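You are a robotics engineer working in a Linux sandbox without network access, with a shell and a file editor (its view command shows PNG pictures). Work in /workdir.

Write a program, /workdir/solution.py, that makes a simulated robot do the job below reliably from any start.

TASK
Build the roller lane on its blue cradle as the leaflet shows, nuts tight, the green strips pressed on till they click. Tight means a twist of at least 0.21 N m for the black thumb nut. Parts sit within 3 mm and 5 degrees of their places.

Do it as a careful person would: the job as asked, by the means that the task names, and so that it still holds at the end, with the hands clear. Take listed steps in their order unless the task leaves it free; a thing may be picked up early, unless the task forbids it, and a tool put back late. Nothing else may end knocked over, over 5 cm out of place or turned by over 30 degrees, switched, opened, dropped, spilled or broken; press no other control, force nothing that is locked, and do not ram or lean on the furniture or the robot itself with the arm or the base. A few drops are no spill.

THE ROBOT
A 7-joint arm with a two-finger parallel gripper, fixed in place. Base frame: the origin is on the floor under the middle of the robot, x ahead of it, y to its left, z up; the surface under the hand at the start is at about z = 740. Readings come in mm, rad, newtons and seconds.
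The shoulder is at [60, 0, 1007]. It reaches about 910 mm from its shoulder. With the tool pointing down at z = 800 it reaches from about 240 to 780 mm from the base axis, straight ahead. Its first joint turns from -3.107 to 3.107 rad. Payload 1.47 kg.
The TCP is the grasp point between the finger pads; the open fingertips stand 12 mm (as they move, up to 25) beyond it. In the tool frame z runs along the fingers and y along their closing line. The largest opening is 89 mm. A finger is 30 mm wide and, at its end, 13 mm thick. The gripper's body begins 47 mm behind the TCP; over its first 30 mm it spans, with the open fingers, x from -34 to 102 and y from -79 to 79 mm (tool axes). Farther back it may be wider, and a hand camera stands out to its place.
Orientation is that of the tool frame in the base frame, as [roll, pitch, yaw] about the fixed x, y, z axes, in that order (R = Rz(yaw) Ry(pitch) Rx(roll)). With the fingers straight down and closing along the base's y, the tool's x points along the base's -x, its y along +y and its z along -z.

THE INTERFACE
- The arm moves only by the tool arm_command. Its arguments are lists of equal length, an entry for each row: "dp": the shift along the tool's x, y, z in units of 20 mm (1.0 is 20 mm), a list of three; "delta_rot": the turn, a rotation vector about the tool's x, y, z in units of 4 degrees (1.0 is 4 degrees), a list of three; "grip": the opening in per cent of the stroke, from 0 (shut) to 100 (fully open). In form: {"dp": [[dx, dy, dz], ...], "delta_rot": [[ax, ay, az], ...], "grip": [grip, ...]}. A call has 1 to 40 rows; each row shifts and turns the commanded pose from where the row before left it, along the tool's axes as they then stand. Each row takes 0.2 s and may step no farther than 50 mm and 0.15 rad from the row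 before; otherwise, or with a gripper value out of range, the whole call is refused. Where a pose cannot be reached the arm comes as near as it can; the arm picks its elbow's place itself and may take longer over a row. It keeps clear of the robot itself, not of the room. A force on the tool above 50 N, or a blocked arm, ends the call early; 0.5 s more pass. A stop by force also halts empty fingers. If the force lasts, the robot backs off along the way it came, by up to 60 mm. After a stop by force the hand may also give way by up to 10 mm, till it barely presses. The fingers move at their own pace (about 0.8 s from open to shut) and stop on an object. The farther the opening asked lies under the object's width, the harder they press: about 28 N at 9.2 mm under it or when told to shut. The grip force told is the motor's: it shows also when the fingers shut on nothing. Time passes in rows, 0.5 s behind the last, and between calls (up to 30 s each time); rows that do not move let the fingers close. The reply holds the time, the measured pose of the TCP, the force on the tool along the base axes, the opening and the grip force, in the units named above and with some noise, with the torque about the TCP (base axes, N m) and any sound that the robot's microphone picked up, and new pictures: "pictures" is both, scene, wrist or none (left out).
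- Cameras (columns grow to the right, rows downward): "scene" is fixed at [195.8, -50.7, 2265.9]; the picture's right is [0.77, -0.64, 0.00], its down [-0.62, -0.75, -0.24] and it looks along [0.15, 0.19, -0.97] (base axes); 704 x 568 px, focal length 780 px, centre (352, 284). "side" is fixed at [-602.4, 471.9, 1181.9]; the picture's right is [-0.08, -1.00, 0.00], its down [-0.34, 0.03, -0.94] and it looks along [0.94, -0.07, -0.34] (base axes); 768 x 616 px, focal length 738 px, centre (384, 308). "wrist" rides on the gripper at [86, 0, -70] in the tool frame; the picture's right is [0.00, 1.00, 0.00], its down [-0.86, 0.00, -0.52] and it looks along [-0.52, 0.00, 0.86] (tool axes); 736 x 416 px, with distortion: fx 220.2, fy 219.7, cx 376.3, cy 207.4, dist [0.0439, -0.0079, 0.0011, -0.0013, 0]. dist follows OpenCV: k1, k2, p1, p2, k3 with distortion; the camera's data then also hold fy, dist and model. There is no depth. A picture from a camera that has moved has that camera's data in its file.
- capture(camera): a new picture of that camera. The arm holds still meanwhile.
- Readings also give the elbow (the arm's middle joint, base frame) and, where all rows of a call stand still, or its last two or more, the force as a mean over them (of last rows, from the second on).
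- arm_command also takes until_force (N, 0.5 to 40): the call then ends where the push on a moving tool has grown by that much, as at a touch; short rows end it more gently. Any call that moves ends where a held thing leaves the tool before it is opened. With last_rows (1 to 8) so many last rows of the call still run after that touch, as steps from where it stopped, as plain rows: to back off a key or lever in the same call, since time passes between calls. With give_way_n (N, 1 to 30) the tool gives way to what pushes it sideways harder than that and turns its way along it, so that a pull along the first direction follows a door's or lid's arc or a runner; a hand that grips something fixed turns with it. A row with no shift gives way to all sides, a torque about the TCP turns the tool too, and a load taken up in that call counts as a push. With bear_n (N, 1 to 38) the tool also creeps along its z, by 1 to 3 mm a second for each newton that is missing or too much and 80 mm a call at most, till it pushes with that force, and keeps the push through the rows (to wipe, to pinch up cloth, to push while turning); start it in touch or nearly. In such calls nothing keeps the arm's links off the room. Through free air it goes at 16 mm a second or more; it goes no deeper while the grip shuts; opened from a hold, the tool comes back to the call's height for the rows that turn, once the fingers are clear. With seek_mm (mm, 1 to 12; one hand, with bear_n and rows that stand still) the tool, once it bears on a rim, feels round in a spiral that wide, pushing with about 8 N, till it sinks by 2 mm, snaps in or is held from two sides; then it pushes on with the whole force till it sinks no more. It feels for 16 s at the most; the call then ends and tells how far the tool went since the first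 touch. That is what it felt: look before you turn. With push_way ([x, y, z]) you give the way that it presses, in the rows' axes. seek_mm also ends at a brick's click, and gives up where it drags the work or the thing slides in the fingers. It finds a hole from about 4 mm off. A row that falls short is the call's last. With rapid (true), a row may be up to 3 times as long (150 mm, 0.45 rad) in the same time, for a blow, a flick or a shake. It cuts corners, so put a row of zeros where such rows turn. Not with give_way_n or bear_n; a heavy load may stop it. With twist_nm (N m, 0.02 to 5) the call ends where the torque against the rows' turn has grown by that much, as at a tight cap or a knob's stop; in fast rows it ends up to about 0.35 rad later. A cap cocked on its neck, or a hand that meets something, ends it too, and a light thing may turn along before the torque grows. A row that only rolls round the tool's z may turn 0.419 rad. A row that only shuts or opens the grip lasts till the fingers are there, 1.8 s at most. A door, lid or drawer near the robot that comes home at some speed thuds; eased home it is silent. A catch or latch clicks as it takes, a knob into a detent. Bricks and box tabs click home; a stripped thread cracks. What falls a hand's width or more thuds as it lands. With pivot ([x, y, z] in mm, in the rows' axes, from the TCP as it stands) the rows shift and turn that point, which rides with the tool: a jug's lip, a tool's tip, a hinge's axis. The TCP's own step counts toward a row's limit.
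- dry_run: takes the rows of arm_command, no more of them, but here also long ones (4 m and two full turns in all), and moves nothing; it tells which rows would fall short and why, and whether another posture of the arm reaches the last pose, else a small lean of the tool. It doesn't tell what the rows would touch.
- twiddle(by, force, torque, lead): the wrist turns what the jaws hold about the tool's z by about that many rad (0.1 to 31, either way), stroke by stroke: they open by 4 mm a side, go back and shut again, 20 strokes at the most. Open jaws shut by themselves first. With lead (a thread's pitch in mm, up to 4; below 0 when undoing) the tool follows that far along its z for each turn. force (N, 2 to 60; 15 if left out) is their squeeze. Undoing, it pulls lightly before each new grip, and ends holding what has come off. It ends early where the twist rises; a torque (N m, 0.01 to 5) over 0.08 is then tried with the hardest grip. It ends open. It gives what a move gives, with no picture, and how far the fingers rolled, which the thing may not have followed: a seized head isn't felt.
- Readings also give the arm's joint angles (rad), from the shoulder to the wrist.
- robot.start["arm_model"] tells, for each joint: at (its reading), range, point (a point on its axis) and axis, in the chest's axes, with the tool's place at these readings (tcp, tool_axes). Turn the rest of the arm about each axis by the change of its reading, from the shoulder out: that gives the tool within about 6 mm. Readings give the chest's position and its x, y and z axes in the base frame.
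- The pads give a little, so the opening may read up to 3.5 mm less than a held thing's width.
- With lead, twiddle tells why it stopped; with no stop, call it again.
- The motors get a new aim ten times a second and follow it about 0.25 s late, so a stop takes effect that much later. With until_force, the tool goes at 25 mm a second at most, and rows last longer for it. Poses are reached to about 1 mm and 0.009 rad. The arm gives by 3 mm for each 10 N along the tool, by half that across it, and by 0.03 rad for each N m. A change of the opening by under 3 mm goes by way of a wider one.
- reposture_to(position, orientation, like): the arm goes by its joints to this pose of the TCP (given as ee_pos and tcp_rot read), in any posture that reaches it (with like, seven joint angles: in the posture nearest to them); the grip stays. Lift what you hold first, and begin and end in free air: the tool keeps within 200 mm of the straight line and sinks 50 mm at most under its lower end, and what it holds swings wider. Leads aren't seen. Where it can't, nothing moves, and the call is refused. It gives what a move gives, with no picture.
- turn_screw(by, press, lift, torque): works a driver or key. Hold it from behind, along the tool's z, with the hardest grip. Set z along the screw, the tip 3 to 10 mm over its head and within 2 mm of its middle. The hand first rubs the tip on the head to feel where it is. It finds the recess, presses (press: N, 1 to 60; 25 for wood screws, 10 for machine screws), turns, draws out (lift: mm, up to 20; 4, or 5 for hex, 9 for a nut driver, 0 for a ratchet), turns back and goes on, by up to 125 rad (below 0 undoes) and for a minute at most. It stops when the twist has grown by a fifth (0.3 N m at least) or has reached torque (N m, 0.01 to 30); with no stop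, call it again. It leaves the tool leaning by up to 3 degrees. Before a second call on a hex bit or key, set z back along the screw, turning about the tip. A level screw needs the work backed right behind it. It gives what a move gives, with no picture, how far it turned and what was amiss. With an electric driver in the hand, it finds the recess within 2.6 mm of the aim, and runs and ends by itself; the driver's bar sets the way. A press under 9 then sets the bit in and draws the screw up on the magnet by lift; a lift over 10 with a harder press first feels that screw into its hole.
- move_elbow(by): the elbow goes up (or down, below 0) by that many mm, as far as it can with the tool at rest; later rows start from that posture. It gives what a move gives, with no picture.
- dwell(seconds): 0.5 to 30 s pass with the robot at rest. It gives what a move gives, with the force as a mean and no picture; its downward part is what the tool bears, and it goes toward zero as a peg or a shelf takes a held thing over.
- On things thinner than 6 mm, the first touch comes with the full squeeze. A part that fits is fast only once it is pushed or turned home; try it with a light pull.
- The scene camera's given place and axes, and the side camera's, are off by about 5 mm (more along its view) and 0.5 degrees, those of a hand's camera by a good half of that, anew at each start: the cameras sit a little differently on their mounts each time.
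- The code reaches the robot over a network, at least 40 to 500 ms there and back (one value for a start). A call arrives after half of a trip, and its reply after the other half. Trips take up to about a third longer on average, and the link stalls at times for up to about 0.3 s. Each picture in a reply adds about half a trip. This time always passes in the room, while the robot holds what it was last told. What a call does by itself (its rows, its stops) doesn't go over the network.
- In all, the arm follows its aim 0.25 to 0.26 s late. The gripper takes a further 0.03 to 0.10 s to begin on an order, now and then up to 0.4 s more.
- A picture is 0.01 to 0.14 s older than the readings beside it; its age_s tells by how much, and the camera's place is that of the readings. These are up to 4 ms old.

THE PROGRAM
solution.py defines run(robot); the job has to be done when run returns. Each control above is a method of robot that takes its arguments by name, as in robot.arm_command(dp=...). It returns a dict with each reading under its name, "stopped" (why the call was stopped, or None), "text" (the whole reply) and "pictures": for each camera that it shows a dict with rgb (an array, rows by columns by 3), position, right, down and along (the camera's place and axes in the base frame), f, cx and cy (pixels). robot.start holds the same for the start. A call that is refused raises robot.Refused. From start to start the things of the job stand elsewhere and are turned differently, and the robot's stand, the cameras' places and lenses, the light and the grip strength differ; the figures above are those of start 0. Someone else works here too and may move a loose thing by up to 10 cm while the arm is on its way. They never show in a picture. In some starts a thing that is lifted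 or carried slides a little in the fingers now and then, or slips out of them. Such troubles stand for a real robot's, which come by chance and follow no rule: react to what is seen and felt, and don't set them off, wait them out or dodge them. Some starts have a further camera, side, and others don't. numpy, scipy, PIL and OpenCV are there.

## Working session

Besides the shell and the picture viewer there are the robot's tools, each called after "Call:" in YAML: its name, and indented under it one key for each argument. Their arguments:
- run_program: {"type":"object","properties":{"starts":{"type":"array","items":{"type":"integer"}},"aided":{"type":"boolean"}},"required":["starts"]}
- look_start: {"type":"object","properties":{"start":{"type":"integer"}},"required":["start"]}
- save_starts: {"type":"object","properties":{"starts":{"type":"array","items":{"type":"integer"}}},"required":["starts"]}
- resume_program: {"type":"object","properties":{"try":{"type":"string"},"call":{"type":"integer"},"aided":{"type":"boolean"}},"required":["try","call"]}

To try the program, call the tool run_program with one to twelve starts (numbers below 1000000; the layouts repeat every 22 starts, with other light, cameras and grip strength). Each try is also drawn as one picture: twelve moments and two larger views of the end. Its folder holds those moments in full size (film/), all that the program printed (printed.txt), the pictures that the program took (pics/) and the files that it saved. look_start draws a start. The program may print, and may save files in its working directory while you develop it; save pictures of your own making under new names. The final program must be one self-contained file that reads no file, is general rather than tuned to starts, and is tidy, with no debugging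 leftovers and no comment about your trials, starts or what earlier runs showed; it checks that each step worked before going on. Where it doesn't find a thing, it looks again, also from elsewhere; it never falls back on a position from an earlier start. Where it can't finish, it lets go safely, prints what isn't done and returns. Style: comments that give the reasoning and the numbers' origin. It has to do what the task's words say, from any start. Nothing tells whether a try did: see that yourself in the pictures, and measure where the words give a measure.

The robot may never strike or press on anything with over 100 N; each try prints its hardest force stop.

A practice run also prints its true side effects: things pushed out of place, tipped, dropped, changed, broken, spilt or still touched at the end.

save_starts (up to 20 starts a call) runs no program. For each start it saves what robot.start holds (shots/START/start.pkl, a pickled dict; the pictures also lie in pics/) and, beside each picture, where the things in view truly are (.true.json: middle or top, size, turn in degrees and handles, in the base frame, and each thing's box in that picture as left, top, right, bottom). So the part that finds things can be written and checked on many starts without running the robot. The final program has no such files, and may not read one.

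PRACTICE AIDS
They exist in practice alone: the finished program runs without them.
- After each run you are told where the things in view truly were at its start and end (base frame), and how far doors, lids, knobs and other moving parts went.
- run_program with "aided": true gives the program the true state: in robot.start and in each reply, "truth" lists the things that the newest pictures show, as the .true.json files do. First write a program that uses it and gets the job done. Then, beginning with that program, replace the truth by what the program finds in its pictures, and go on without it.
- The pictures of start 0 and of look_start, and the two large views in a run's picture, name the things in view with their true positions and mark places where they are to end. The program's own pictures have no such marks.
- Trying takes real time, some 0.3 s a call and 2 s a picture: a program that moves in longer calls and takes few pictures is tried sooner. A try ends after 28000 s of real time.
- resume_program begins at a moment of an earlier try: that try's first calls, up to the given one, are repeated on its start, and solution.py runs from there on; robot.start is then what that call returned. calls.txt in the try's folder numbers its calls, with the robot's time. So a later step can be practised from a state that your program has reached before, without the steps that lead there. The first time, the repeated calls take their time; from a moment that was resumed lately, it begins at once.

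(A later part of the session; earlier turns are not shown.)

```bash
cd /workdir; grep -n 'heard: snap' runs/034_start318/moves.txt | cut -c1-300; n=$(grep -n 'heard: snap' runs/034_start318/moves.txt | head -1 | cut -d: -f1); sed -n "$((n-14)),$((n+60))p" runs/034_start318/moves.txt | cut -c1-260
```

```text
862:1441.0 #862 arm_ n=34 {'until_force': 10} p=[388.1, 82.4, 817.9] F=[1.0, -1.3, -1.0] M=[0.02, -0.03, 0.02] w=10.0 q3=0.46 q7=-1.42 ['heard: snap', 'stopped in row 23: the force on the tool changed by as much as was asked; the commanded pose now lies on the r']
901:1497.8 #901 arm_ n=6 {'until_force': 10} p=[287.1, 84.3, 818.5] F=[0.4, -3.9, 0.7] M=[-0.04, -0.15, 0.03] w=10.1 q3=0.60 q7=-1.56 ['heard: snap', 'stopped in row 2: the force on the tool changed by as much as was asked; the commanded pose now lies on the ro']
931:1540.2 #931 arm_ n=34 {'until_force': 10} p=[287.4, 84.9, 817.6] F=[-2.4, 6.0, 2.1] M=[0.03, -0.1, -0.04] w=10.0 q3=-0.11 q7=-1.16 ['heard: snap', 'stopped in row 25: the force on the tool changed by as much as was asked; the commanded pose now lies on the r']
1417.1 #848 arm_ n=1  p=[573.1, -264.1, 791.2] F=[0.4, 1.0, 0.3] M=[-0.06, -0.02, -0.01] w=25.4 q3=0.07 q7=-0.48 
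1417.9 #849 arm_ n=1  p=[573.8, -264.8, 791.2] F=[0.7, -0.3, 0.0] M=[0.01, -0.01, -0.02] w=25.4 q3=0.07 q7=-0.48 
1419.9 #850 arm_ n=7 {'until_force': 6} p=[573.8, -264.6, 773.6] F=[0.1, 0.1, 0.4] M=[0.0, 0.03, 0.04] w=25.4 q3=0.06 q7=-0.47 
1421.0 #851 arm_ n=1  p=[574.0, -264.6, 773.9] F=[0.5, -0.2, 0.2] M=[0.04, -0.09, -0.05] w=10.0 q3=0.06 q7=-0.47 
1422.8 #852 arm_ n=5 {'until_force': 9} p=[574.1, -263.9, 794.1] F=[-0.2, 0.8, 0.1] M=[-0.02, 0.0, 0.05] w=10.0 q3=0.06 q7=-0.48 
1424.5 #853 arm_ n=4  p=[574.4, -261.5, 888.0] F=[-0.2, 0.2, -0.7] M=[0.0, 0.02, -0.02] w=10.0 q3=0.07 q7=-0.48 
1429.0 #854 arm_ n=16  p=[388.0, 83.3, 886.3] F=[0.3, -0.2, -0.2] M=[-0.01, -0.04, 0.02] w=10.0 q3=0.42 q7=-1.47 
1430.1 #855 arm_ n=2  p=[387.2, 82.7, 856.4] F=[-0.3, 0.3, -0.6] M=[0.0, 0.01, 0.0] w=10.0 q3=0.44 q7=-1.46 
1432.0 #856 arm_ n=6 {'until_force': 6} p=[388.5, 84.0, 843.7] F=[-0.2, 0.3, -0.4] M=[-0.01, 0.0, -0.01] w=10.0 q3=0.45 q7=-1.44 
1432.0 #857 capture 172
1433.2 #858 arm_ n=1  p=[388.3, 83.6, 838.7] F=[0.0, 0.2, -0.8] M=[0.0, 0.01, -0.02] w=10.0 q3=0.45 q7=-1.44 
1434.0 #859 arm_ n=1  p=[387.2, 84.3, 838.4] F=[-0.3, 0.3, -1.2] M=[0.01, 0.0, -0.01] w=10.0 q3=0.45 q7=-1.44 
1434.9 #860 arm_ n=1  p=[387.3, 84.3, 838.4] F=[0.5, 0.3, -1.1] M=[0.02, -0.01, 0.04] w=10.0 q3=0.45 q7=-1.44 
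1435.7 #861 arm_ n=1  p=[387.4, 84.3, 839.5] F=[-0.2, -0.4, -1.0] M=[-0.01, -0.02, -0.03] w=10.0 q3=0.45 q7=-1.44 
1441.0 #862 arm_ n=34 {'until_force': 10} p=[388.1, 82.4, 817.9] F=[1.0, -1.3, -1.0] M=[0.02, -0.03, 0.02] w=10.0 q3=0.46 q7=-1.42 ['heard: snap', 'stopped in row 23: the force on the tool changed by as much as was asked; the commanded pose now lies on the r']
1442.0 #863 arm_ n=1  p=[388.3, 82.5, 818.9] F=[0.1, 0.7, -0.2] M=[-0.03, 0.02, 0.01] w=16.2 q3=0.46 q7=-1.42 
1443.5 #864 arm_ n=4  p=[387.5, 82.3, 849.8] F=[-0.2, 0.0, -0.2] M=[-0.02, -0.02, -0.01] w=16.2 q3=0.43 q7=-1.45 
1447.0 #865 arm_ n=14  p=[423.4, 91.8, 927.1] F=[0.0, -0.4, 0.7] M=[-0.02, 0.02, -0.02] w=16.2 q3=0.60 q7=0.02 
1447.0 #866 capture 173
1448.8 #867 arm_ n=4  p=[353.3, 154.8, 930.5] F=[-1.1, 0.5, -0.2] M=[-0.03, -0.08, 0.0] w=16.2 q3=0.64 q7=-0.07 
1448.8 #868 capture 174
1450.7 #869 arm_ n=4  p=[393.0, 6.3, 930.8] F=[0.4, 0.0, -0.7] M=[-0.03, -0.02, 0.0] w=16.2 q3=0.36 q7=-0.39 
1450.7 #870 capture 175
1452.2 #871 arm_ n=1  p=[392.8, 6.8, 930.6] F=[0.1, 0.1, 0.6] M=[-0.03, 0.0, -0.01] w=22.6 q3=0.36 q7=-0.38 
1455.5 #872 arm_ n=13  p=[342.4, -363.3, 876.2] F=[-0.4, -0.3, 0.2] M=[0.0, -0.03, 0.01] w=22.6 q3=0.02 q7=-0.01 
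1455.5 #873 capture 176
1457.5 #874 arm_ n=4  p=[460.7, -392.5, 890.1] F=[0.5, -0.7, -0.2] M=[0.02, 0.02, -0.04] w=22.6 q3=0.14 q7=0.18 
1457.5 #875 capture 177
1459.4 #876 arm_ n=4  p=[337.0, -484.9, 892.6] F=[0.0, -0.8, 0.7] M=[0.01, -0.01, -0.04] w=22.6 q3=0.04 q7=-0.12 
1459.4 #877 capture 178
1460.6 #878 repo n=0  p=[338.5, -487.7, 892.7] F=[0.2, 0.4, 0.5] M=[0.04, -0.01, -0.02] w=22.6 q3=-0.01 q7=-0.14 
1461.8 #879 arm_ n=1  p=[338.5, -487.4, 892.6] F=[0.5, -0.3, -0.2] M=[0.01, 0.05, -0.05] w=26.3 q3=-0.01 q7=-0.14 
1463.8 #880 arm_ n=6  p=[408.5, -450.9, 814.9] F=[0.0, 1.1, -1.2] M=[-0.01, 0.01, -0.03] w=26.3 q3=0.12 q7=-0.59 
1465.8 #881 arm_ n=7 {'until_force': 6} p=[406.9, -451.3, 797.5] F=[0.0, 0.4, 0.0] M=[-0.01, -0.01, 0.0] w=26.3 q3=0.11 q7=-0.59 
1465.8 #882 capture 179
1467.5 #883 arm_ n=1  p=[407.9, -448.8, 791.1] F=[-1.3, -1.0, 0.5] M=[-0.01, 0.0, 0.02] w=26.3 q3=0.11 q7=-0.59 
1468.4 #884 arm_ n=1  p=[407.7, -450.6, 791.3] F=[0.8, -0.1, -0.3] M=[0.0, -0.02, -0.01] w=26.3 q3=0.11 q7=-0.59 
1469.4 #885 arm_ n=1  p=[408.6, -449.6, 791.7] F=[0.9, -0.5, -1.0] M=[0.02, 0.01, -0.01] w=26.3 q3=0.11 q7=-0.59 
1470.2 #886 arm_ n=1  p=[409.5, -450.7, 791.7] F=[-0.6, 0.2, -0.1] M=[-0.03, 0.04, -0.02] w=26.3 q3=0.11 q7=-0.59 
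1472.3 #887 arm_ n=7 {'until_force': 6} p=[409.1, -451.7, 774.3] F=[0.4, 0.1, -0.1] M=[0.0, -0.01, 0.01] w=26.3 q3=0.10 q7=-0.59 
1473.5 #888 arm_ n=1  p=[409.0, -451.6, 774.1] F=[-0.1, -0.4, 0.4] M=[0.01, 0.01, -0.02] w=10.1 q3=0.10 q7=-0.59 
1475.2 #889 arm_ n=5 {'until_force': 9} p=[409.3, -451.1, 794.0] F=[0.4, -1.0, 0.6] M=[-0.01, -0.04, -0.01] w=10.1 q3=0.10 q7=-0.59 
1476.8 #890 arm_ n=4  p=[409.1, -452.8, 873.3] F=[0.2, 0.8, -1.6] M=[-0.02, 0.0, 0.0] w=10.1 q3=0.11 q7=-0.61 
1482.1 #891 arm_ n=23  p=[286.2, 86.7, 874.1] F=[0.1, 0.3, -0.4] M=[-0.04, 0.0, 0.01] w=10.1 q3=0.52 q7=-1.54 
1482.9 #892 arm_ n=1  p=[285.1, 85.6, 857.8] F=[-0.9, 0.9, -0.7] M=[0.0, -0.02, 0.02] w=10.1 q3=0.53 q7=-1.55 
1484.8 #893 arm_ n=6 {'until_force': 6} p=[286.3, 84.7, 844.6] F=[0.5, -0.1, -0.7] M=[0.04, -0.04, 0.0] w=10.1 q3=0.57 q7=-1.56 
1484.8 #894 capture 180
1485.9 #895 arm_ n=1  p=[286.7, 83.3, 839.5] F=[-0.4, 0.5, -0.1] M=[0.02, 0.0, 0.01] w=10.1 q3=0.57 q7=-1.57 
1486.8 #896 arm_ n=1  p=[287.6, 85.0, 839.4] F=[0.9, -0.1, -0.7] M=[0.02, 0.01, 0.02] w=10.1 q3=0.58 q7=-1.56 
1487.6 #897 arm_ n=1  p=[286.6, 85.5, 839.1] F=[0.1, 0.3, 0.0] M=[-0.06, -0.01, -0.02] w=10.1 q3=0.58 q7=-1.56 
1488.4 #898 arm_ n=1  p=[287.3, 84.8, 838.7] F=[0.3, -0.5, -0.5] M=[0.02, -0.01, 0.0] w=10.1 q3=0.58 q7=-1.56 
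1494.3 #899 arm_ n=34 {'until_force': 10} p=[287.3, 86.4, 817.9] F=[0.6, 0.6, 0.3] M=[0.0, -0.02, 0.02] w=10.1 q3=0.61 q7=-1.56 ['stopped in row 26: the force on the tool changed by as much as was asked; the commanded pose now lies on the r']
1496.7 #900 arm_ n=9 {'until_force': 20} p=[287.6, 86.4, 817.8] F=[0.0, 0.1, 0.6] M=[0.07, -0.02, 0.03] w=10.1 q3=0.60 q7=-1.55 ['stopped in row 9: the force on the tool changed by as much as was asked; the commanded pose now lies on the ro']
1497.8 #901 arm_ n=6 {'until_force': 10} p=[287.1, 84.3, 818.5] F=[0.4, -3.9, 0.7] M=[-0.04, -0.15, 0.03] w=10.1 q3=0.60 q7=-1.56 ['heard: snap', 'stopped in row 2: the force on the tool changed by as much as was asked; the commanded pose now lies on the ro']
1499.3 #902 arm_ n=1  p=[287.0, 84.2, 818.0] F=[-0.3, -1.1, -0.3] M=[0.03, 0.02, 0.0] w=16.6 q3=0.60 q7=-1.56 
1500.7 #903 arm_ n=4  p=[287.0, 85.5, 847.6] F=[0.3, -0.1, 0.3] M=[0.03, 0.03, 0.04] w=16.6 q3=0.55 q7=-1.55 
1504.6 #904 arm_ n=15  p=[381.6, 55.0, 898.7] F=[-0.3, -0.3, 0.2] M=[0.01, -0.02, 0.01] w=16.6 q3=1.02 q7=-0.10 
1504.6 #905 capture 181
1506.3 #906 arm_ n=4  p=[311.2, 122.4, 903.0] F=[0.3, 0.8, -0.1] M=[0.02, -0.03, 0.04] w=16.6 q3=0.82 q7=-0.26 
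1506.3 #907 capture 182
1508.4 #908 arm_ n=5  p=[337.6, -36.8, 904.8] F=[0.3, -0.1, -0.5] M=[-0.03, -0.02, 0.02] w=16.6 q3=0.56 q7=-0.64 
1508.4 #909 capture 183
1510.0 #910 arm_ n=1  p=[337.6, -36.2, 904.7] F=[1.2, 0.1, 0.5] M=[-0.02, 0.01, -0.04] w=22.4 q3=0.56 q7=-0.64 
1511.6 #911 arm_ n=5  p=[324.3, 98.3, 930.8] F=[-0.5, 0.2, -0.4] M=[0.0, -0.02, 0.04] w=22.4 q3=0.92 q7=-0.30 
1511.6 #912 capture 184
1513.8 #913 arm_ n=4  p=[245.5, 152.4, 937.0] F=[0.3, -0.1, -0.7] M=[0.01, -0.01, 0.0] w=22.4 q3=0.58 q7=-0.14 
1513.8 #914 capture 185
1515.6 #915 arm_ n=4  p=[303.1, 5.2, 937.2] F=[-0.6, 0.7, -0.2] M=[-0.06, 0.01, -0.01] w=22.4 q3=0.24 q7=-0.52 
1515.6 #916 capture 186
1517.1 #917 repo n=0  p=[301.8, 4.3, 936.5] F=[0.1, -1.4, 0.1] M=[0.03, 0.03, -0.02] w=22.4 q3=0.00 q7=-0.34 
1519.3 #918 arm_ n=1  p=[301.9, 4.6, 936.8] F=[0.4, 1.1, -0.2] M=[0.02, 0.01, 0.0] w=26.6 q3=0.00 q7=-0.34 
1522.2 #919 arm_ n=11  p=[286.4, 84.6, 841.3] F=[-0.4, 0.2, -0.3] M=[0.01, 0.02, 0.02] w=26.6 q3=-0.11 q7=-1.16 
1522.2 #920 capture 187
1523.7 #921 arm_ n=1  p=[286.5, 83.7, 837.3] F=[-0.4, 0.4, -0.5] M=[-0.05, 0.05, -0.02] w=26.6 q3=-0.11 q7=-1.17 
1526.0 #922 arm_ n=8 {'until_force': 6} p=[286.2, 84.9, 816.5] F=[-1.2, -0.1, 0.2] M=[-0.01, 0.0, -0.02] w=26.6 q3=-0.12 q7=-1.17 
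```

```bash
cd /workdir; cat src/80_build.py
```

```text
# ---------------------------------------------------------------- building the lane

THREAD_PITCH = 1.25            # M8; a nut sinks by this much in a turn
TIGHT = (0.31, 0.31, 0.27)     # N m: the 0.21 asked and room for the reading's noise; less if the pads slip first
SEEK = 3.5                     # how far a part that is caught feels round: twice the error of the pictures
TRIES = 12                     # for each part


def sits(thing, seat, slack=0.0):
    """Whether the thing is in its seat, or at most `slack` over it.

    Studs, slots and the pocket leave a part 1 mm of play, and one that has missed them lies at least
    5 mm off.  The limits lie between the two, as pictures tell a place to about 1.5 mm."""
    off = inv(seat) @ thing.pose
    axis = 2 if thing.kind is NUTS else 0              # a nut or a roller may stand at any turn about its own axis
    aligned = off[axis, axis] if len(thing.kind.turns) == 1 else abs(off[axis, axis])
    return np.linalg.norm(off[:2, 3]) < 4 and -4 < off[2, 3] < slack + 3 and aligned > np.cos(np.radians(4)) \
        and (off[2, 2] > 0.99 or thing.kind in (WHITES, REDS))


class Builder(Worker):
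    """The leaflet's steps, each checked before the next."""

    def __init__(self, robot):
        super().__init__(robot)
        self.parts = [None] * len(STEPS)               # the thing that each step has built in
        self.amiss = False                             # the last try failed, so the cradle is measured anew

    def seat(self, step):
        return self.cradle.pose @ STEPS[step][1]

    def clear_lane(self):
        """Puts by whatever would be in the way of the lane, or could hardly be got at beside it."""
        bench = self.bench
        for thing in bench.loose():
            if thing.kind is RAILS or thing not in bench.things \
                    or gap(thing.kind.shape, thing.pose, LANE, self.cradle.pose, 45) >= 45:
                continue
            turn = max(step for step, (kind, _) in enumerate(STEPS) if kind is thing.kind)
            ghosts = [Thing(STEPS[step][0], self.seat(step)) for step in range(turn)]
            in_the_way = any(gap(thing.kind.shape, thing.pose, t.kind.shape, t.pose) < 5 for t in ghosts)
            bench.things += ghosts
            grasp = None if in_the_way else self.plan(thing, [thing.pose], 2 * AWKWARD)
            del bench.things[-len(ghosts):]
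            if grasp is None or grasp.cost > AWKWARD and self.plan(thing, [thing.pose], grasp.cost - 2):
                self.put_by(thing)

    def insert(self, seat):
        """Lowers the held part into its seat by feel; where it is caught, tries a little to the side."""
        arm, thing, kind, snaps = self.arm, self.held, self.held.kind, self.arm.snaps
        clear = kind.entry + 9 + kind.sag              # allows for a slide in the fingers that was not seen
        agreement, share = self.bench.match(self.cradle, [self.carry(seat, clear + 5)])
        if share > 0.12 and agreement < 0.15 and not self.amiss:
            raise Trouble("the cradle is not where it was")

        def height():
            self.check_hold()
            return thing.pose[2, 3] - seat[2, 3]

        for x, y in kind.probes:
            arm.settle(lifted(seat @ shift(x, y), clear) @ self.grip, 6)
            arm.feel(-clear - 11, 10 if kind is STRIPS else 5)
            if kind is not STRIPS and kind.home < height() < kind.entry + 9:
                arm.seek(SEEK)
                arm.feel(-max(height(), 0) - 4, 7)
            if kind.press and height() < kind.home and (arm.snaps == snaps if kind is STRIPS else height() > 2):
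                arm.feel(-max(height(), 0) - 8, kind.press)            # the arm gives by 6 mm at 20 N
            # Only the click tells that a strip is on: one that is merely jammed also holds against a light pull.
            thing.fast = arm.snaps > snaps
            if thing.fast if kind is STRIPS else height() < kind.home:
                return
            if height() >= kind.entry + 9:
                raise Trouble(f"the {kind.name} has slid in the fingers, or something lies in its seat")
            if arm.feel(clear - height(), 10, 4):
                self.let_go()
                raise Trouble(f"the {kind.name} is jammed and has to be taken anew")
        raise Trouble(f"the {kind.name} does not go into its seat")

    def roll(self, degrees, sink=0.0, **how):
        """Turns the tool about its own axis, in rows just under the 0.419 rad that are allowed."""
        n = int(abs(degrees) / 23) + 1
        return self.arm.rows([self.arm.aim @ shift(z=sink * k / n) @ spin(2, degrees * k / n)
                              for k in range(1, n + 1)], **how)

    def tighten(self, nut):
        """Runs the nut down in long strokes with a light grip, then twists it tight."""
        arm = self.arm
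        # The pads then cover 8 mm of the head, and stay over the rail's teeth till the nut is down.
        top = nut.pose[:3, 3] + 61 * UP
        T = hand_down(top, self.toward_robot(top))
        arm.jaws(39)
        self.travel(lifted(T, 25))
        arm.settle(lifted(T, 15))
        arm.lower(15)
        for _ in range(9):                             # 7.4 mm of thread are 7.4 strokes of 290 degrees
            self.roll(-145 - arm.roll)
            # Asked 3.5 mm under the head's width, the pads slip on it before the thread can come to harm.
            arm.jaws(26.5)
            seated = self.roll(290, THREAD_PITCH * 290 / 360, twist_nm=0.1)
            arm.jaws(39)
            if seated:
                break
        self.roll(-60 - arm.roll)
        for torque in TIGHT:
            arm.note(self.robot.twiddle(by=20, force=15, torque=torque, lead=THREAD_PITCH))
            arm.aim, arm.opening = arm.pose, arm.width
            nut.fast = "torque asked" in str(arm.reply["stopped"])
            if nut.fast:
                break
        arm.move(lifted(arm.aim, 30), 8)

    def inspect(self, thing, step):
        """Looks how the thing sits at its seat."""
        bench, kind = self.bench, thing.kind
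        # It is sought first in the seat itself, turned the way it went in.
        turn = min(kind.turns, key=lambda turn: angle_between(self.seat(step) @ spin(2, turn), thing.pose))
        thing.pose = self.seat(step) @ spin(2, turn)
        for away in (170, 220):
            views = self.look_closely(thing, away)
            if kind in (RAILS, NUTS):
                self.track_cradle(views)
            thing.pose, agreement = bench.measure(thing, views)
            if agreement > 0.3 and sits(thing, self.seat(step)):
                return
        if agreement < 0.4:
            self.lose(thing, "is not in its seat")
        raise Trouble(f"the {kind.name} does not sit right")

    def check_rollers(self):
        """The strips will lock the rollers in, so first all must still be in their slots."""
        views = [view for x in (-80, 80) for view in self.look_about(apply(self.cradle.pose, (x, 0, 37)), 190)]
        self.track_cradle(views)
        for step, thing in enumerate(self.parts):
            if STEPS[step][0] in (WHITES, REDS):
                thing.pose, agreement = self.bench.measure(thing, views, 4)
                if agreement < 0.3 or not sits(thing, self.seat(step)):
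                    thing.fitted, self.parts[step] = False, None
                    self.inspect(thing, step)
                    thing.fitted, self.parts[step] = True, thing

    def stand_up(self, strip):
        """Stands a strip that has fallen over across the lane, on two nuts.

        That takes a quarter turn about its length and leaves the hand level, for which there is room
        only so high over the bench.  Let go 10 degrees short of upright, it settles by itself."""
        views = self.look_closely(strip)
        T = self.bench.measure(strip, views)[0]
        T = T if T[2, 1] > 0 else T @ spin(2, 180)
        # A seam runs along its flank 6 mm from the groove's side, which has to end up below.
        strip.pose = T @ inv(LYING_STRIP) @ spin(2, 180 * np.argmax(seam_depths(T, views))) @ LYING_STRIP
        goal = self.pick(strip, [self.cradle.pose @ shift(x, y, 64) @ spin(2, yaw) @ spin(0, 10)
                                 for x in (-100, 100) for y in (-30, 30) for yaw in (90, 270)], RISKY)
        if goal is None:
            self.put_by(strip)
            raise Trouble("the strip had to be laid down and taken anew")
        self.put_down(goal)
        strip.pose = goal @ spin(0, -10)

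    def bring(self, step):
        """Fetches a part for the step, and leaves it in its seat."""
        kind, seat = STEPS[step][0], self.seat(step)
        parts = sorted(self.bench.loose(kind), key=lambda t: np.linalg.norm(t.middle - seat[:3, 3]))
        if not parts:
            raise Trouble(f"no {kind.name} was found")
        seats = [seat @ spin(2, turn) for turn in kind.turns]
        # A part that lies on the lane must go first.  Else one with a plain grasp does, which frees the others.
        if gap(kind.shape, parts[0].pose, LANE, self.cradle.pose) > 0:
            grasps = [self.plan(t, seats, AWKWARD) for t in parts]
            parts = [parts[np.argmin([max(g.cost, 2) if g else np.inf for g in grasps])]]
        thing = parts[0]
        if kind is STRIPS and thing.pose[2, 2] < 0.7:
            self.stand_up(thing)
        goal = self.pick(thing, seats, np.inf if thing.put_by or kind is STOPS else AWKWARD)
        if goal is None:
            self.put_by(thing)
            raise Trouble(f"the {kind.name} had to be laid down and taken anew")
        self.insert(goal)
        if kind is RAILS:
            # With the play of their holes, the rails could pinch the rollers' hubs; so each is drawn outward.
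            self.arm.move(frame(2.5 * goal[:3, 1]) @ self.arm.aim, 1)
        self.let_go()
        # If it has ended up somewhat to one side, then it has dragged the cradle along.
        if np.linalg.norm((thing.pose - goal)[:2, 3]) > 2.5:
            self.track_cradle(self.look_about(self.cradle.middle, 230))
            goal = self.seat(step) @ inv(seat) @ goal
        # The seat has centred it, but only the touch has told its height.
        thing.pose = lifted(goal, max(thing.pose[2, 3] - goal[2, 3], 7 if kind is NUTS else 0))
        return thing

    def install(self, step):
        """One try at a step."""
        bench, kind = self.bench, STEPS[step][0]
        if bench.missing(kind):
            self.search()
        if kind is RAILS:
            self.clear_lane()
        for other in bench.loose():
            if other.kind is not kind and gap(other.kind.shape, other.pose, kind.shape, self.seat(step)) < 5:
                self.put_by(other)
        if kind is STRIPS and STEPS[step - 1][0] is not STRIPS:
            self.check_rollers()
        # After a mishap the part may be in place already, or the nut on its thread.
        there = [t for t in bench.loose(kind)
                 if sits(t, self.seat(step), 8 if kind is NUTS else 0) and (t.fast or kind is not STRIPS)]
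        thing = there[0] if there else self.bring(step)
        if kind is NUTS:
            self.tighten(thing)
        self.inspect(thing, step)
        if kind is NUTS and not thing.fast:
            raise Trouble("the nut does not get tight")
        thing.fitted, self.parts[step] = True, thing

    def build(self):
        """Goes on with the first step that is not done, and sets things right after each try that fails."""
        failures = collections.Counter()
        while None in self.parts and max(failures.values(), default=0) < TRIES:
            step = self.parts.index(None)
            try:
                self.empty_hand()
                if not self.cradle:
                    self.survey()
                elif self.amiss:
                    self.track_cradle(self.look_about(self.cradle.middle, 230))
                    if failures[step] in (3, 5):       # something may lie in the way that is thought to be elsewhere
                        self.search()
                self.install(step)
                self.amiss = False
            except (Trouble, self.robot.Refused) as trouble:
                print(f"Part {step + 1} ({STEPS[step][0].name}): {trouble}.")
                failures[step] += 1
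                self.amiss = True

    def withdraw(self):
        """Leaves the hand empty and well over the bench."""
        with contextlib.suppress(Trouble, self.robot.Refused):
            if self.held and self.holds():
                self.put_down(next(self.havens))
        with contextlib.suppress(Trouble, self.robot.Refused):
            if self.held:
                self.arm.feel(BENCH - self.held.pose[2, 3], 4, 4)
                self.let_go()
            self.arm.move(lifted(self.arm.aim, max(1, BENCH + 200 - self.arm.aim[2, 3])))


def run(robot):
    builder = Builder(robot)
    try:
        builder.build()
    finally:
        builder.withdraw()
    undone = [f"{step + 1} ({kind.name})" for step, (kind, _) in enumerate(STEPS) if not builder.parts[step]]
    print("Not done: parts " + ", ".join(undone) + "." if undone else "The lane is built.")
```

```bash
cd /workdir; sed -n "922,945p" runs/034_start318/moves.txt | cut -c1-330; sed -n '899,903p' runs/034_start318/moves.txt; cat src/70_hand.py
```

```text
1526.0 #922 arm_ n=8 {'until_force': 6} p=[286.2, 84.9, 816.5] F=[-1.2, -0.1, 0.2] M=[-0.01, 0.0, -0.02] w=26.6 q3=-0.12 q7=-1.17 
1527.2 #923 arm_ n=1  p=[287.2, 85.1, 817.8] F=[2.6, 0.6, 0.1] M=[0.02, -0.03, 0.03] w=10.0 q3=-0.12 q7=-1.17 
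1528.8 #924 arm_ n=5 {'until_force': 9} p=[286.1, 84.2, 837.9] F=[0.0, 0.2, -0.2] M=[0.02, -0.03, -0.02] w=10.0 q3=-0.11 q7=-1.17 ['heard: pop']
1529.7 #925 arm_ n=1  p=[287.2, 83.7, 857.1] F=[-0.3, 0.6, -1.1] M=[-0.01, 0.0, 0.0] w=10.0 q3=-0.11 q7=-1.17 
1530.6 #926 arm_ n=1  p=[288.2, 84.8, 857.9] F=[-0.7, -1.2, -0.4] M=[0.01, 0.0, 0.02] w=10.0 q3=-0.10 q7=-1.15 
1532.4 #927 arm_ n=6 {'until_force': 6} p=[286.9, 85.7, 844.7] F=[0.1, 0.3, -1.1] M=[0.03, 0.01, 0.0] w=10.0 q3=-0.10 q7=-1.15 
1532.4 #928 capture 188
1533.6 #929 arm_ n=1  p=[286.3, 86.0, 839.9] F=[0.9, 0.3, -0.5] M=[-0.01, -0.01, 0.03] w=10.0 q3=-0.10 q7=-1.15 
1534.4 #930 arm_ n=1  p=[287.1, 84.8, 840.6] F=[-0.5, 0.4, -0.7] M=[0.04, -0.02, -0.01] w=10.0 q3=-0.10 q7=-1.15 
1540.2 #931 arm_ n=34 {'until_force': 10} p=[287.4, 84.9, 817.6] F=[-2.4, 6.0, 2.1] M=[0.03, -0.1, -0.04] w=10.0 q3=-0.11 q7=-1.16 ['heard: snap', 'stopped in row 25: the force on the tool changed by as much as was asked; the commanded pose now lies on the r']
1542.0 #932 arm_ n=1  p=[287.4, 85.0, 817.5] F=[0.5, 0.6, -0.4] M=[0.06, 0.0, -0.01] w=16.0 q3=-0.11 q7=-1.16 
1543.5 #933 arm_ n=4  p=[285.7, 83.9, 848.3] F=[0.1, -0.2, -0.5] M=[-0.01, 0.01, -0.02] w=16.6 q3=-0.10 q7=-1.15 
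1547.0 #934 arm_ n=14  p=[321.7, 95.8, 927.7] F=[-1.0, -0.5, 0.0] M=[-0.01, 0.0, -0.01] w=16.6 q3=0.15 q7=-0.04 
1547.0 #935 capture 189
1548.8 #936 arm_ n=4  p=[246.8, 150.8, 932.4] F=[0.0, -0.8, 0.2] M=[0.0, 0.01, 0.0] w=16.6 q3=0.29 q7=0.12 
1548.8 #937 capture 190
1550.5 #938 arm_ n=4  p=[295.4, 5.6, 933.1] F=[-0.1, 0.4, -0.4] M=[0.0, 0.03, 0.02] w=16.6 q3=-0.08 q7=-0.27 
1550.5 #939 capture 191
1552.1 #940 arm_ n=1  p=[296.0, 5.8, 934.2] F=[0.0, 0.6, 0.5] M=[-0.02, -0.01, 0.0] w=26.8 q3=-0.08 q7=-0.27 
1554.6 #941 arm_ n=9  p=[426.5, -115.1, 871.8] F=[-0.5, 0.4, -1.1] M=[0.0, -0.02, -0.01] w=26.8 q3=-0.15 q7=0.08 
1554.6 #942 capture 192
1556.9 #943 arm_ n=3  p=[517.5, -73.7, 891.6] F=[-0.8, 0.1, 0.0] M=[-0.02, 0.0, -0.02] w=26.8 q3=-0.08 q7=0.14 
1556.9 #944 capture 193
1558.6 #945 arm_ n=4  p=[478.8, -199.1, 891.9] F=[0.2, -0.5, -0.2] M=[-0.03, 0.02, 0.0] w=26.8 q3=-0.21 q7=-0.15 
1494.3 #899 arm_ n=34 {'until_force': 10} p=[287.3, 86.4, 817.9] F=[0.6, 0.6, 0.3] M=[0.0, -0.02, 0.02] w=10.1 q3=0.61 q7=-1.56 ['stopped in row 26: the force on the tool changed by as much as was asked; the commanded pose now lies on the r']
1496.7 #900 arm_ n=9 {'until_force': 20} p=[287.6, 86.4, 817.8] F=[0.0, 0.1, 0.6] M=[0.07, -0.02, 0.03] w=10.1 q3=0.60 q7=-1.55 ['stopped in row 9: the force on the tool changed by as much as was asked; the commanded pose now lies on the ro']
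1497.8 #901 arm_ n=6 {'until_force': 10} p=[287.1, 84.3, 818.5] F=[0.4, -3.9, 0.7] M=[-0.04, -0.15, 0.03] w=10.1 q3=0.60 q7=-1.56 ['heard: snap', 'stopped in row 2: the force on the tool changed by as much as was asked; the commanded pose now lies on the ro']
1499.3 #902 arm_ n=1  p=[287.0, 84.2, 818.0] F=[-0.3, -1.1, -0.3] M=[0.03, 0.02, 0.0] w=16.6 q3=0.60 q7=-1.56 
1500.7 #903 arm_ n=4  p=[287.0, 85.5, 847.6] F=[0.3, -0.1, 0.3] M=[0.03, 0.03, 0.04] w=16.6 q3=0.55 q7=-1.55 


# ---------------------------------------------------------------- looking, carrying and gripping

FLATTEST = -np.cos(np.radians(59))                  # leaning more, the gripper's body would touch the bench
AWKWARD = 6.0                                       # a grasp that costs more only lays the part down in the open
RISKY = 16.0                                        # one that costs more than this may shoot it out of the pads


@dataclasses.dataclass
class Grasp:
    cost: float
    tool: np.ndarray           # where the hand shuts
    grip: np.ndarray           # the tool's pose in the part's frame once it has shut
    width: int                 # of the part between the pads
    opening: int
    goal: np.ndarray           # where the part is to go


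class Worker:
    """The arm and the hand camera at the bench."""

    def __init__(self, robot):
        self.robot, self.arm, self.bench, self.camera = robot, Arm(robot), Bench(), Camera()
        self.kin, self.cradle = self.arm.kin, None
        self.held, self.grip, self.width, self.havens = None, None, None, None
        self.doubted = np.eye(4)                       # where a part last seemed to have gone from under the hand

    # -- getting about

    def bodies(self):
        """The shapes that move with the tool, each with its pose in the tool frame."""
        load = [(self.held.kind.shape, shift(z=self.held.kind.sag) @ inv(self.grip))] if self.held else []
        return [(hand(round(self.arm.width)), np.eye(4))] + load

    def routes(self, goal):
        """Yields the ways to the goal that are clear, the best first: each its stops and poses to check the reach at.

        They go up, across and down, as low as passes everything: what slips from there does not fall far."""
        bench, start, bodies = self.bench, self.arm.aim, self.bodies()
        margin = 14 if self.held else 6                # a held part may have slid down or tipped

        def over(T, height):
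            return lifted(T, max(0, BENCH + height - min(bottom(s, T @ D) for s, D in bodies)))

        def over_cradle(T):                            # there is room there to turn even a rail round
            return frame((*bench.site[:2, 3], T[2, 3]), T[:3, :3])

        # At 50 mm it passes over a nut that someone has moved, and at 80 mm over any part.
        choices = list(itertools.product((None, over_cradle), range(50, 320, 15)))
        # What can roll is not carried along the bench's edge, where it would end up on the floor.
        if self.held and self.held.kind.shape.cylinders and distance(start, goal) > 150:
            choices = [(bench.inshore, height) for height in range(50, 115, 15)] + choices
        for detour, height in choices:
            A, B = over(start, height), over(goal, height)
            corners = [detour(A), detour(B)] if detour else []
            stops = [A, *corners, B]
            way = [A] + [T for P, Q in zip(stops, stops[1:]) for T in self.kin.between(P, Q, 15, 4)]
            if all(bench.room(s, T @ D, self.held, margin) >= margin for T in way[::-4] + way for s, D in bodies):
                yield stops + [over(goal, min(height, 80))], corners + way[:0:-8]

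    def travel(self, goal):
        """Goes the first way that is surely in reach.  Else it goes the likeliest, as the arm's model is cautious."""
        best, fewest = None, np.inf
        for stops, checks in self.routes(goal):
            doubts = sum(self.kin.solve(T) is None for T in checks)
            if doubts < fewest:
                best, fewest = stops, doubts
            if not doubts:
                break
        if best is None:
            raise Trouble("there is no clear way")
        for T in best:
            if distance(T, self.arm.aim) > 0.2 or angle_between(T, self.arm.aim) > 0.1:
                self.arm.move(T, 25 if self.held else 40)
        self.arm.lower(self.arm.aim[2, 3] - goal[2, 3])

    def unwind(self):
        """The arm picks its elbow's place itself, and near the robot may wind its first, third and fifth joints
        up against each other.  Beyond a quarter turn it does not come back, and loses reach."""
        if max(np.abs(self.arm.reply["joint angles"])[[2, 4]]) > 1.3 and self.cradle:
            arm, middle = self.arm, self.cradle.middle
            high = hand_down(middle + 280 * UP, self.toward_robot(middle))      # the tool strays as the posture changes
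            try:
                self.travel(high)
            except Trouble:                            # folded up against the robot, it can still go up and outward
                way = 150 * UP + 100 * unit((arm.pose[:3, 3] - self.kin.shoulder) * (1, 1, 0))
                arm.move(frame(way) @ arm.aim, 20)
            arm.repose(high)

    def capture(self):
        picture = self.robot.capture(camera="wrist")["pictures"]["wrist"]
        return View(picture, self.camera, (hand(round(self.arm.width)), self.arm.pose))

    def look(self, point, facing, away, side=0.0, leans=(0, 15, 30, 40, -15, -30), high=12):
        """A view, as a list, of the point from `away` mm; empty if the arm gets to no such place.

        The fingers fill the picture's lower part, so the point is put `high` degrees over its middle."""
        self.unwind()
        eye = apply(spin(1, high - CAMERA_SLANT), (0, side, -away))
        for lean in leans:
            T = hand_down(point, facing, lean) @ frame(eye - CAMERA_AT)
            # A wrist that is nearly straight may flip over.
            if self.kin.reaches(T, bend=0.15) and self.bench.room(hand(round(self.arm.width)), T, most=20) >= 20:
                with contextlib.suppress(Trouble):
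                    self.travel(T)
                    return [self.capture()]
        return []

    def toward_robot(self, point):
        return self.kin.bearing(point) + 180

    def look_about(self, point, away):
        """Views of the point from three places in a triangle, so that any edge is seen from two sides."""
        facing = self.toward_robot(point)
        for away in (away, away + 50):
            views = self.look(point, facing, away, leans=(36, 28, 20), high=24) \
                or self.look(point, facing, away, leans=(-22,))
            views += self.look(point, facing, away, -0.35 * away) + self.look(point, facing, away, 0.35 * away)
            if len(views) > 1:
                return views
        raise Trouble("the camera does not get there")

    def look_closely(self, thing, away=175):
        return self.look_about(thing.middle, away + 0.3 * thing.kind.shape.radius)

    # -- finding things

    def spot_cradle(self, views, near):
        """The cradle's pose if the views show it within 300 mm of that frame, else None."""
        for _, T in Plan(views, near, (-300, 300), (-300, 300)).candidates(CRADLE, np.eye(4), 10, 360, 1):
            T = fit(CRADLE, T, views, LEVEL)
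            if match(CRADLE, T, views)[0] > 0.5:
                return T
        return None

    def find_cradle(self):
        """Seeks the cradle in the start's pictures, else from a ring of places, and takes a look at it."""
        start, kin = self.robot.start, self.kin
        views = [View(picture, Camera(), (hand(round(start["width"])), pose_of(start)) if name == "wrist" else None)
                 for name, picture in start["pictures"].items()]
        # Nothing is known yet of what stands on the bench; the leaflet, 264 mm high, is the tallest thing.
        self.arm.move(lifted(self.arm.aim, max(1, BENCH + 310 - self.arm.aim[2, 3])))
        self.arm.jaws(0)
        self.bench.site = shift(*self.arm.aim[:2, 3], BENCH)
        for bearing in (None, 0, 45, -45, 90):
            if bearing is not None:
                point = apply(shift(*kin.shoulder[:2], BENCH) @ spin(2, bearing), (450, 0, 0))
                views = self.look(point, bearing + 180, 380, leans=(15, 30))
            plan = Plan(views, shift(*kin.shoulder[:2], BENCH), (-400, 800), (-800, 800), 5.0)
            for _, guess in plan.candidates(CRADLE, np.eye(4), 10, 360, 1) if views else ():
                above = self.look(guess[:3, 3], self.toward_robot(guess[:3, 3]), 380, leans=(15, 30, 0))
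                T = self.spot_cradle(above, guess) if above else None
                if T is not None:
                    return T
        raise Trouble("the cradle was not found")

    def track_cradle(self, views):
        """The cradle stands loose: it creeps as parts go on, and someone may move it.  What is on it goes along."""
        bench, cradle = self.bench, self.cradle
        T, agreement = bench.follow(cradle, views, 4)
        if agreement < 0.4:
            views = self.look_about(cradle.middle, 290)
            T, agreement = bench.follow(cradle, views, 10)
            T = T if agreement >= 0.4 else self.spot_cradle(views, cradle.pose)
        if T is None:
            raise Trouble("the cradle was not found")
        motion = T @ inv(cradle.pose)
        for thing in bench.things:
            if thing.fitted:
                thing.pose = motion @ thing.pose

    def overview(self):
        """Views of the whole bench from high up, which keeps the hand over the leaflet."""
        views = []
        for x, y in ((-380, 0), (-380, 210), (0, 190), (380, 210), (380, 0), (0, 0)):
            point = apply(self.bench.site, (x, y, 0))
            for nearer in (0, 80, 160):
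                aim = point + nearer * unit((self.kin.shoulder - point) * (1, 1, 0))
                view = self.look(aim, self.toward_robot(aim), 375, leans=(18, 30, 0))
                views += view
                if view:
                    break
        return views

    def survey(self):
        """Finds the cradle, sets the hand camera right by it, and finds all the other things."""
        bench, cradle = self.bench, self.find_cradle()
        bench.site = cradle if apply(inv(cradle), self.kin.shoulder)[1] < 0 else cradle @ spin(2, 180)
        self.arm.repose(self.arm.aim)
        views = self.overview()
        # Seen from all round, an error of the camera's mount shows apart from the cradle's own place.
        point = apply(cradle, (20, 0, 16))
        for turn, lean in ((-125, 0), (-65, 25), (0, -10), (65, 25), (125, 0)):
            views += self.look(point, self.toward_robot(point) + turn, 215, leans=(lean, 10))
        cradle = fit(CRADLE, fit(CRADLE, cradle, views, LEVEL), views, LEVEL, reach=5, calibrate=True)
        if min(match(CRADLE, cradle, [view])[0] for view in views[-5:]) < 0.5:
            self.camera.mount = np.zeros(6)
            raise Trouble("the cradle did not stay in its place")
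        self.cradle = Thing(CRADLES, cradle, fitted=True)
        bench.things.append(self.cradle)
        bench.discover(bench.plan_of(views))
        bench.chart(views)
        # The hand could run into a thing that it does not know of.
        if any(map(bench.missing, SOUGHT)):
            self.search()

    def search(self, near=None):
        """Looks for what is missing: about the place where it was last known, then all over the bench."""
        bench, doubtful = self.bench, []
        self.arm.jaws(0)
        for point in ([] if near is None else [near]) + [None]:
            views = self.overview() if point is None else self.look_about(np.r_[point[:2], BENCH], 270)
            bench.recheck(views, point)
            plan = bench.plan_of(views, point)
            bench.discover(plan, [LEAFLETS, TRAYS])
            # It may lie among other things, or in an odd pose, so a part is believed only from close by.
            for kind in bench.lacking():
                for _, guess in bench.guesses(kind, plan, anywhere=True)[:2 if point is not None else 4]:
                    with contextlib.suppress(Trouble):
                        if bench.missing(kind):
                            close = bench.plan_of(self.look_closely(guess), guess.middle, 60 + kind.shape.radius)
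                            doubtful += bench.discover(close, [kind], anywhere=True, hints=[guess.pose])
            if not bench.lacking():
                return
        # It is nowhere to be seen clearly, so it is likeliest where it is half hidden or in deep shade.
        for quality, thing in sorted(doubtful, key=lambda d: -d[0]):
            if quality > thing.kind.least / 2 and bench.missing(thing.kind) and self.plan(thing, [thing.pose], RISKY):
                bench.things.append(thing)

    def lose(self, thing, why):
        """Forgets where a thing was and seeks it; the step then starts afresh."""
        self.bench.forget(thing)
        self.search(thing.middle)
        raise Trouble(f"the {thing.kind.name} {why}")

    # -- picking up

    def hand_room(self, thing, opening, T):
        """The room that the hand has at T, and on the last of its way there, from all but that thing."""
        return min(self.bench.room(hand(opening), lifted(T, dz), thing) for dz in (0, 12, 30))

    def can_let_go(self, thing, width, T):
        need = 0.5 if T[2, 2] < FLATTEST else 5.5      # a hand that is nearly level comes down on its side
        return T[2, 2] < -0.1 and self.kin.reaches(T) and self.hand_room(thing, min(width + 6, STROKE), T) > need

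    def plan(self, thing, goals, worst=np.inf):
        """The best grasp with which the thing can be taken from where it lies to one of the goals, or None."""
        kind, bench, kin = thing.kind, self.bench, self.kin
        near = [(shape, inv(T)) for shape, T in bench.shapes(thing) if gap(shape, T, kind.shape, thing.pose, 45) < 45]
        lies = bench.room(kind.shape, lifted(thing.pose, 2), thing, 0)

        @functools.lru_cache(maxsize=None)
        def goal_for(i):
            _, grip, width = kind.grips[i]
            # The goals come best first, but one that spares the last joint a quarter turn moves up by 20.
            for k in sorted(range(len(goals)), key=lambda k: k + 10 * (abs(kin.roll(goals[k] @ grip)) // 45)):
                if self.can_let_go(thing, width, goals[k] @ grip):
                    return goals[k]
            return None

        best = None
        for cost, i, twist, opening in kind.options:
            if cost >= worst:
                break
            _, grip, width = kind.grips[i]
            tool = thing.pose @ twist @ grip
            cost += abs(kin.roll(tool)) / 100 + 3 * sum(distance(tool, T) < 8 for T in thing.tried)
            # The quick tests come first.
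            if cost >= worst or tool[2, 2] > FLATTEST or bottom(hand(opening), tool) < BENCH + 0.5 \
                    or any(shape.gap(apply(D @ tool, fingers(opening)), 1) < 0.5 for shape, D in near) \
                    or goal_for(i) is None or not kin.reaches(tool) or not kin.reaches(lifted(tool, 60)):
                continue
            spare = min(self.hand_room(thing, opening, tool),
                        *(bench.room(shape, tool, thing) for shape in (hand(width), jaw_space(opening))))
            # A part that the pads turn must have room for that.
            turned = bench.room(kind.shape, lifted(thing.pose @ twist, 2), thing, 0)
            cost += 2 * max(3.5 - spare, 0) + max(lies - turned, 0)
            if spare > 0.5 and cost < worst and gap(hand(opening), tool, kind.shape, thing.pose) > 0.5:
                best, worst = Grasp(cost, tool, grip, width, opening, goal_for(i)), cost
        return best

    def hover(self, thing, grasp):
        """How far over the grasp the open fingers are clear of the thing's top."""
        return apply(thing.pose, thing.kind.shape.hull)[:, 2].max() + 10 - bottom(hand(grasp.opening), grasp.tool)

    def approach(self, thing, goals, worst):
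        """Measures the thing anew and brings the open hand over it.  Tells the grasp, if there is one."""
        arm, bench, kind = self.arm, self.bench, thing.kind
        arm.jaws(kind.grips[0][2] + 12)
        views = self.look_closely(thing)
        self.unwind()
        arm.repose(arm.aim)
        pose, agreement = bench.measure(thing, views)
        if agreement < 0.35:
            self.lose(thing, "was not where it had been")
        thing.pose = pose
        if bench.recheck(views, thing.middle):
            self.search(thing.middle)
        if thing not in bench.things:
            raise Trouble(f"the {kind.name} had to be sought anew")
        grasp = self.plan(thing, goals, worst)
        if grasp is None:
            return None
        arm.jaws(grasp.opening)
        self.travel(lifted(grasp.tool, self.hover(thing, grasp)))
        # Someone may have moved it while the hand was on its way.  If it was then found at the same
        # place again, the hand's shade had only made it seem so.
        views.append(self.capture())
        seen, agreement = bench.follow(thing, views[-1:], 15)
        if (agreement < 0.4 or distance(seen, pose) > 5 or angle_between(seen, pose) > 5) \
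                and distance(pose, self.doubted) > 5:
            self.doubted = pose
            self.lose(thing, "was not under the hand")
        thing.pose = bench.measure(thing, views, 4)[0]
        grasp.tool = thing.pose @ inv(pose) @ grasp.tool
        return grasp

    def pick(self, thing, goals, worst=np.inf):
        """Takes the thing up so that it can go to one of the goals, and tells which; None if no grasp allows that."""
        arm, kind, grasp = self.arm, thing.kind, self.approach(thing, goals, worst)
        if grasp is None:
            return None
        rise = self.hover(thing, grasp)
        arm.settle(lifted(grasp.tool, rise - 6))
        thing.tried.append(grasp.tool)
        arm.lower(rise - 6)
        arm.jaws(0)
        # The pads centre the part and square it to them; along them it stays as it lay.
        slack = (inv(grasp.tool) @ arm.pose)[:3, 3]
        self.held, self.width, self.havens = thing, grasp.width, self.havens_for(thing, thing.pose)
        self.grip = grasp.grip @ shift(slack[0], 0, slack[2])
        self.check_hold()
        # Straight out of its holder or notch.  No part weighs over 3 N, so one that pulls back is fast.
        if arm.feel(45 if kind is STOPS else 20, 9, 5) and self.holds():
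            thing.fast = True
            self.let_go()
            raise Trouble(f"the {kind.name} is held fast")
        self.check_hold()
        thing.tried.clear()
        return grasp.goal

    def holds(self):
        # The pads give, so the opening reads up to 3.5 mm less than the part's width.
        return max(self.width - 4, 1.5) < self.arm.width < self.width + 2.5

    def check_hold(self):
        self.held.pose = self.arm.pose @ inv(self.grip)
        if not self.holds():
            raise Trouble(f"the {self.held.kind.name} is not in the fingers")

    def carry(self, goal, height):
        """Brings the held part over its goal, and sees there how it sits in the fingers by now."""
        self.travel(lifted(goal, height) @ self.grip)
        self.check_hold()
        view, shape = self.capture(), self.held.kind.shape
        # The camera looks along a rail or strip, which hides a slide.  The seat levels those by touch.
        if shape.radius < 100:
            slide = slide_in_fingers(shape, self.held.pose, self.arm.pose @ shift(z=17), view)
            if np.linalg.norm(slide[:3, 3]) > 1.6 or angle_between(slide, np.eye(4)) > 2.5:    # less is noise
                self.grip = self.grip @ shift(z=17) @ inv(slide) @ shift(z=-17)
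        return view

    def let_go(self):
        """Opens just enough to free the part, and draws the fingers back."""
        thing, self.held = self.held, None
        thing.pose = self.arm.pose @ inv(self.grip)
        self.arm.jaws(min(self.width + 6, STROKE))
        self.arm.move(self.arm.aim @ shift(z=-30), 8)

    def put_down(self, goal):
        """Sets the held part down by feel."""
        thing = self.held
        height = (35 if thing.kind is STOPS else 20) + thing.kind.sag      # clear of its holder or of a notch
        self.carry(goal, height)
        self.arm.settle(lifted(goal, height - 4) @ self.grip)
        self.arm.feel(-height - 2, 4, 2)
        self.check_hold()
        self.let_go()
        thing.pose = goal                              # an early touch only means that it had slid down

    def drag(self, thing):
        """Draws a part that the fingers cannot get round into the open, with the shut fingertips on its top.

        Tells whether there was a way to do so."""
        arm, bench, start = self.arm, self.bench, thing.pose
        body, ways = apply(start, thing.kind.shape.corners[0]), bench.ways_out(thing)
        top = np.r_[body[:, :2].mean(0), body[:, 2].max() + tip_depth(0)]

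        def frees(way):
            thing.pose = frame(way[0]) @ start
            grasp, thing.pose = self.plan(thing, [thing.pose], AWKWARD), start
            return grasp is not None

        for way, stroke in itertools.chain(filter(frees, ways), ways):
            for x, y, turn in itertools.product(both_ways((0, 5, 9)), both_ways((0, 5, 9)), (0, 90, 180, 270)):
                T = hand_down(top, heading(way) + turn) @ shift(x, y)
                path = [T] + self.kin.between(T, frame(stroke) @ T, 10)
                # What rolls must stay under the fingertips, which together measure 30 by 26 mm.
                if (np.abs(apply(inv(path[-1]), top + way)[:2]) < (14, 12)).all() \
                        and all(bench.room(hand(0), P, thing) > 1.5 for P in path) \
                        and self.kin.reaches(T) and self.kin.reaches(path[-1]):
                    arm.jaws(0)
                    self.travel(lifted(T, 15))
                    arm.settle(lifted(T, 12))
                    arm.feel(-25, 3)
                    arm.wipe(stroke, 5)
                    arm.move(lifted(arm.aim, 30), 8)
                    thing.pose = frame(way) @ start
                    return True
        return False

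    def put_by(self, thing, worst=RISKY):
        """Moves a thing to a free spot near the robot; one that has fallen over, upright if that can be done.

        Dragging it free is safer than a risky grasp, which is left for the last."""
        kind, shoulder = thing.kind, self.kin.shoulder
        rests = {NUTS: [np.eye(4), LYING_NUT], STRIPS: [np.eye(4), LYING_STRIP], STOPS: [LYING_STOP]}
        for rest in rests.get(kind, [kind.rests[0][0]]):
            # With its top to one side, a lying part is taken next by a hand that leans sideways, which suits the wrist.
            spots = [T for T in self.bench.free_spots(thing, rest, self.cradle.pose, shoulder)
                     if rest[2, 2] > 0.9 or abs(T[:2, 2] @ unit(shoulder[:2] - T[:2, 3])) < 0.45]
            goal = self.pick(thing, spots, worst)
            if goal is not None:
                thing.put_by = True
                return self.put_down(goal)
        if worst > RISKY:
            raise Trouble(f"there is no way to get at the {kind.name}")
        if self.drag(thing):
            raise Trouble(f"the {kind.name} had to be drawn into the open")
        return self.put_by(thing, np.inf)

    def havens_for(self, thing, origin):
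        """Yields, without end, poses in which the held part can be laid down again; each is tried once in turn.

        Where it came from is the best, unless that was on the lane, where it had only fallen."""
        kind = thing.kind
        rest = min((rest for rest, _ in kind.rests), key=lambda T: round(angle_between(at_rest(origin, T), origin)))
        if gap(kind.shape, origin, LANE, self.cradle.pose) > 0:
            yield origin
        while True:
            yield from (T for T in self.bench.free_spots(thing, rest, self.cradle.pose, self.kin.shoulder)
                        if self.can_let_go(thing, self.width, T @ self.grip))
            yield origin

    def empty_hand(self):
        """After a mishap: lays down the part that is still held, or seeks the one that was lost."""
        thing = self.held
        if thing is not None and self.holds():
            self.put_down(next(self.havens))
        elif thing is not None:
            self.let_go()
            self.bench.forget(thing)
            self.search(thing.middle)
```

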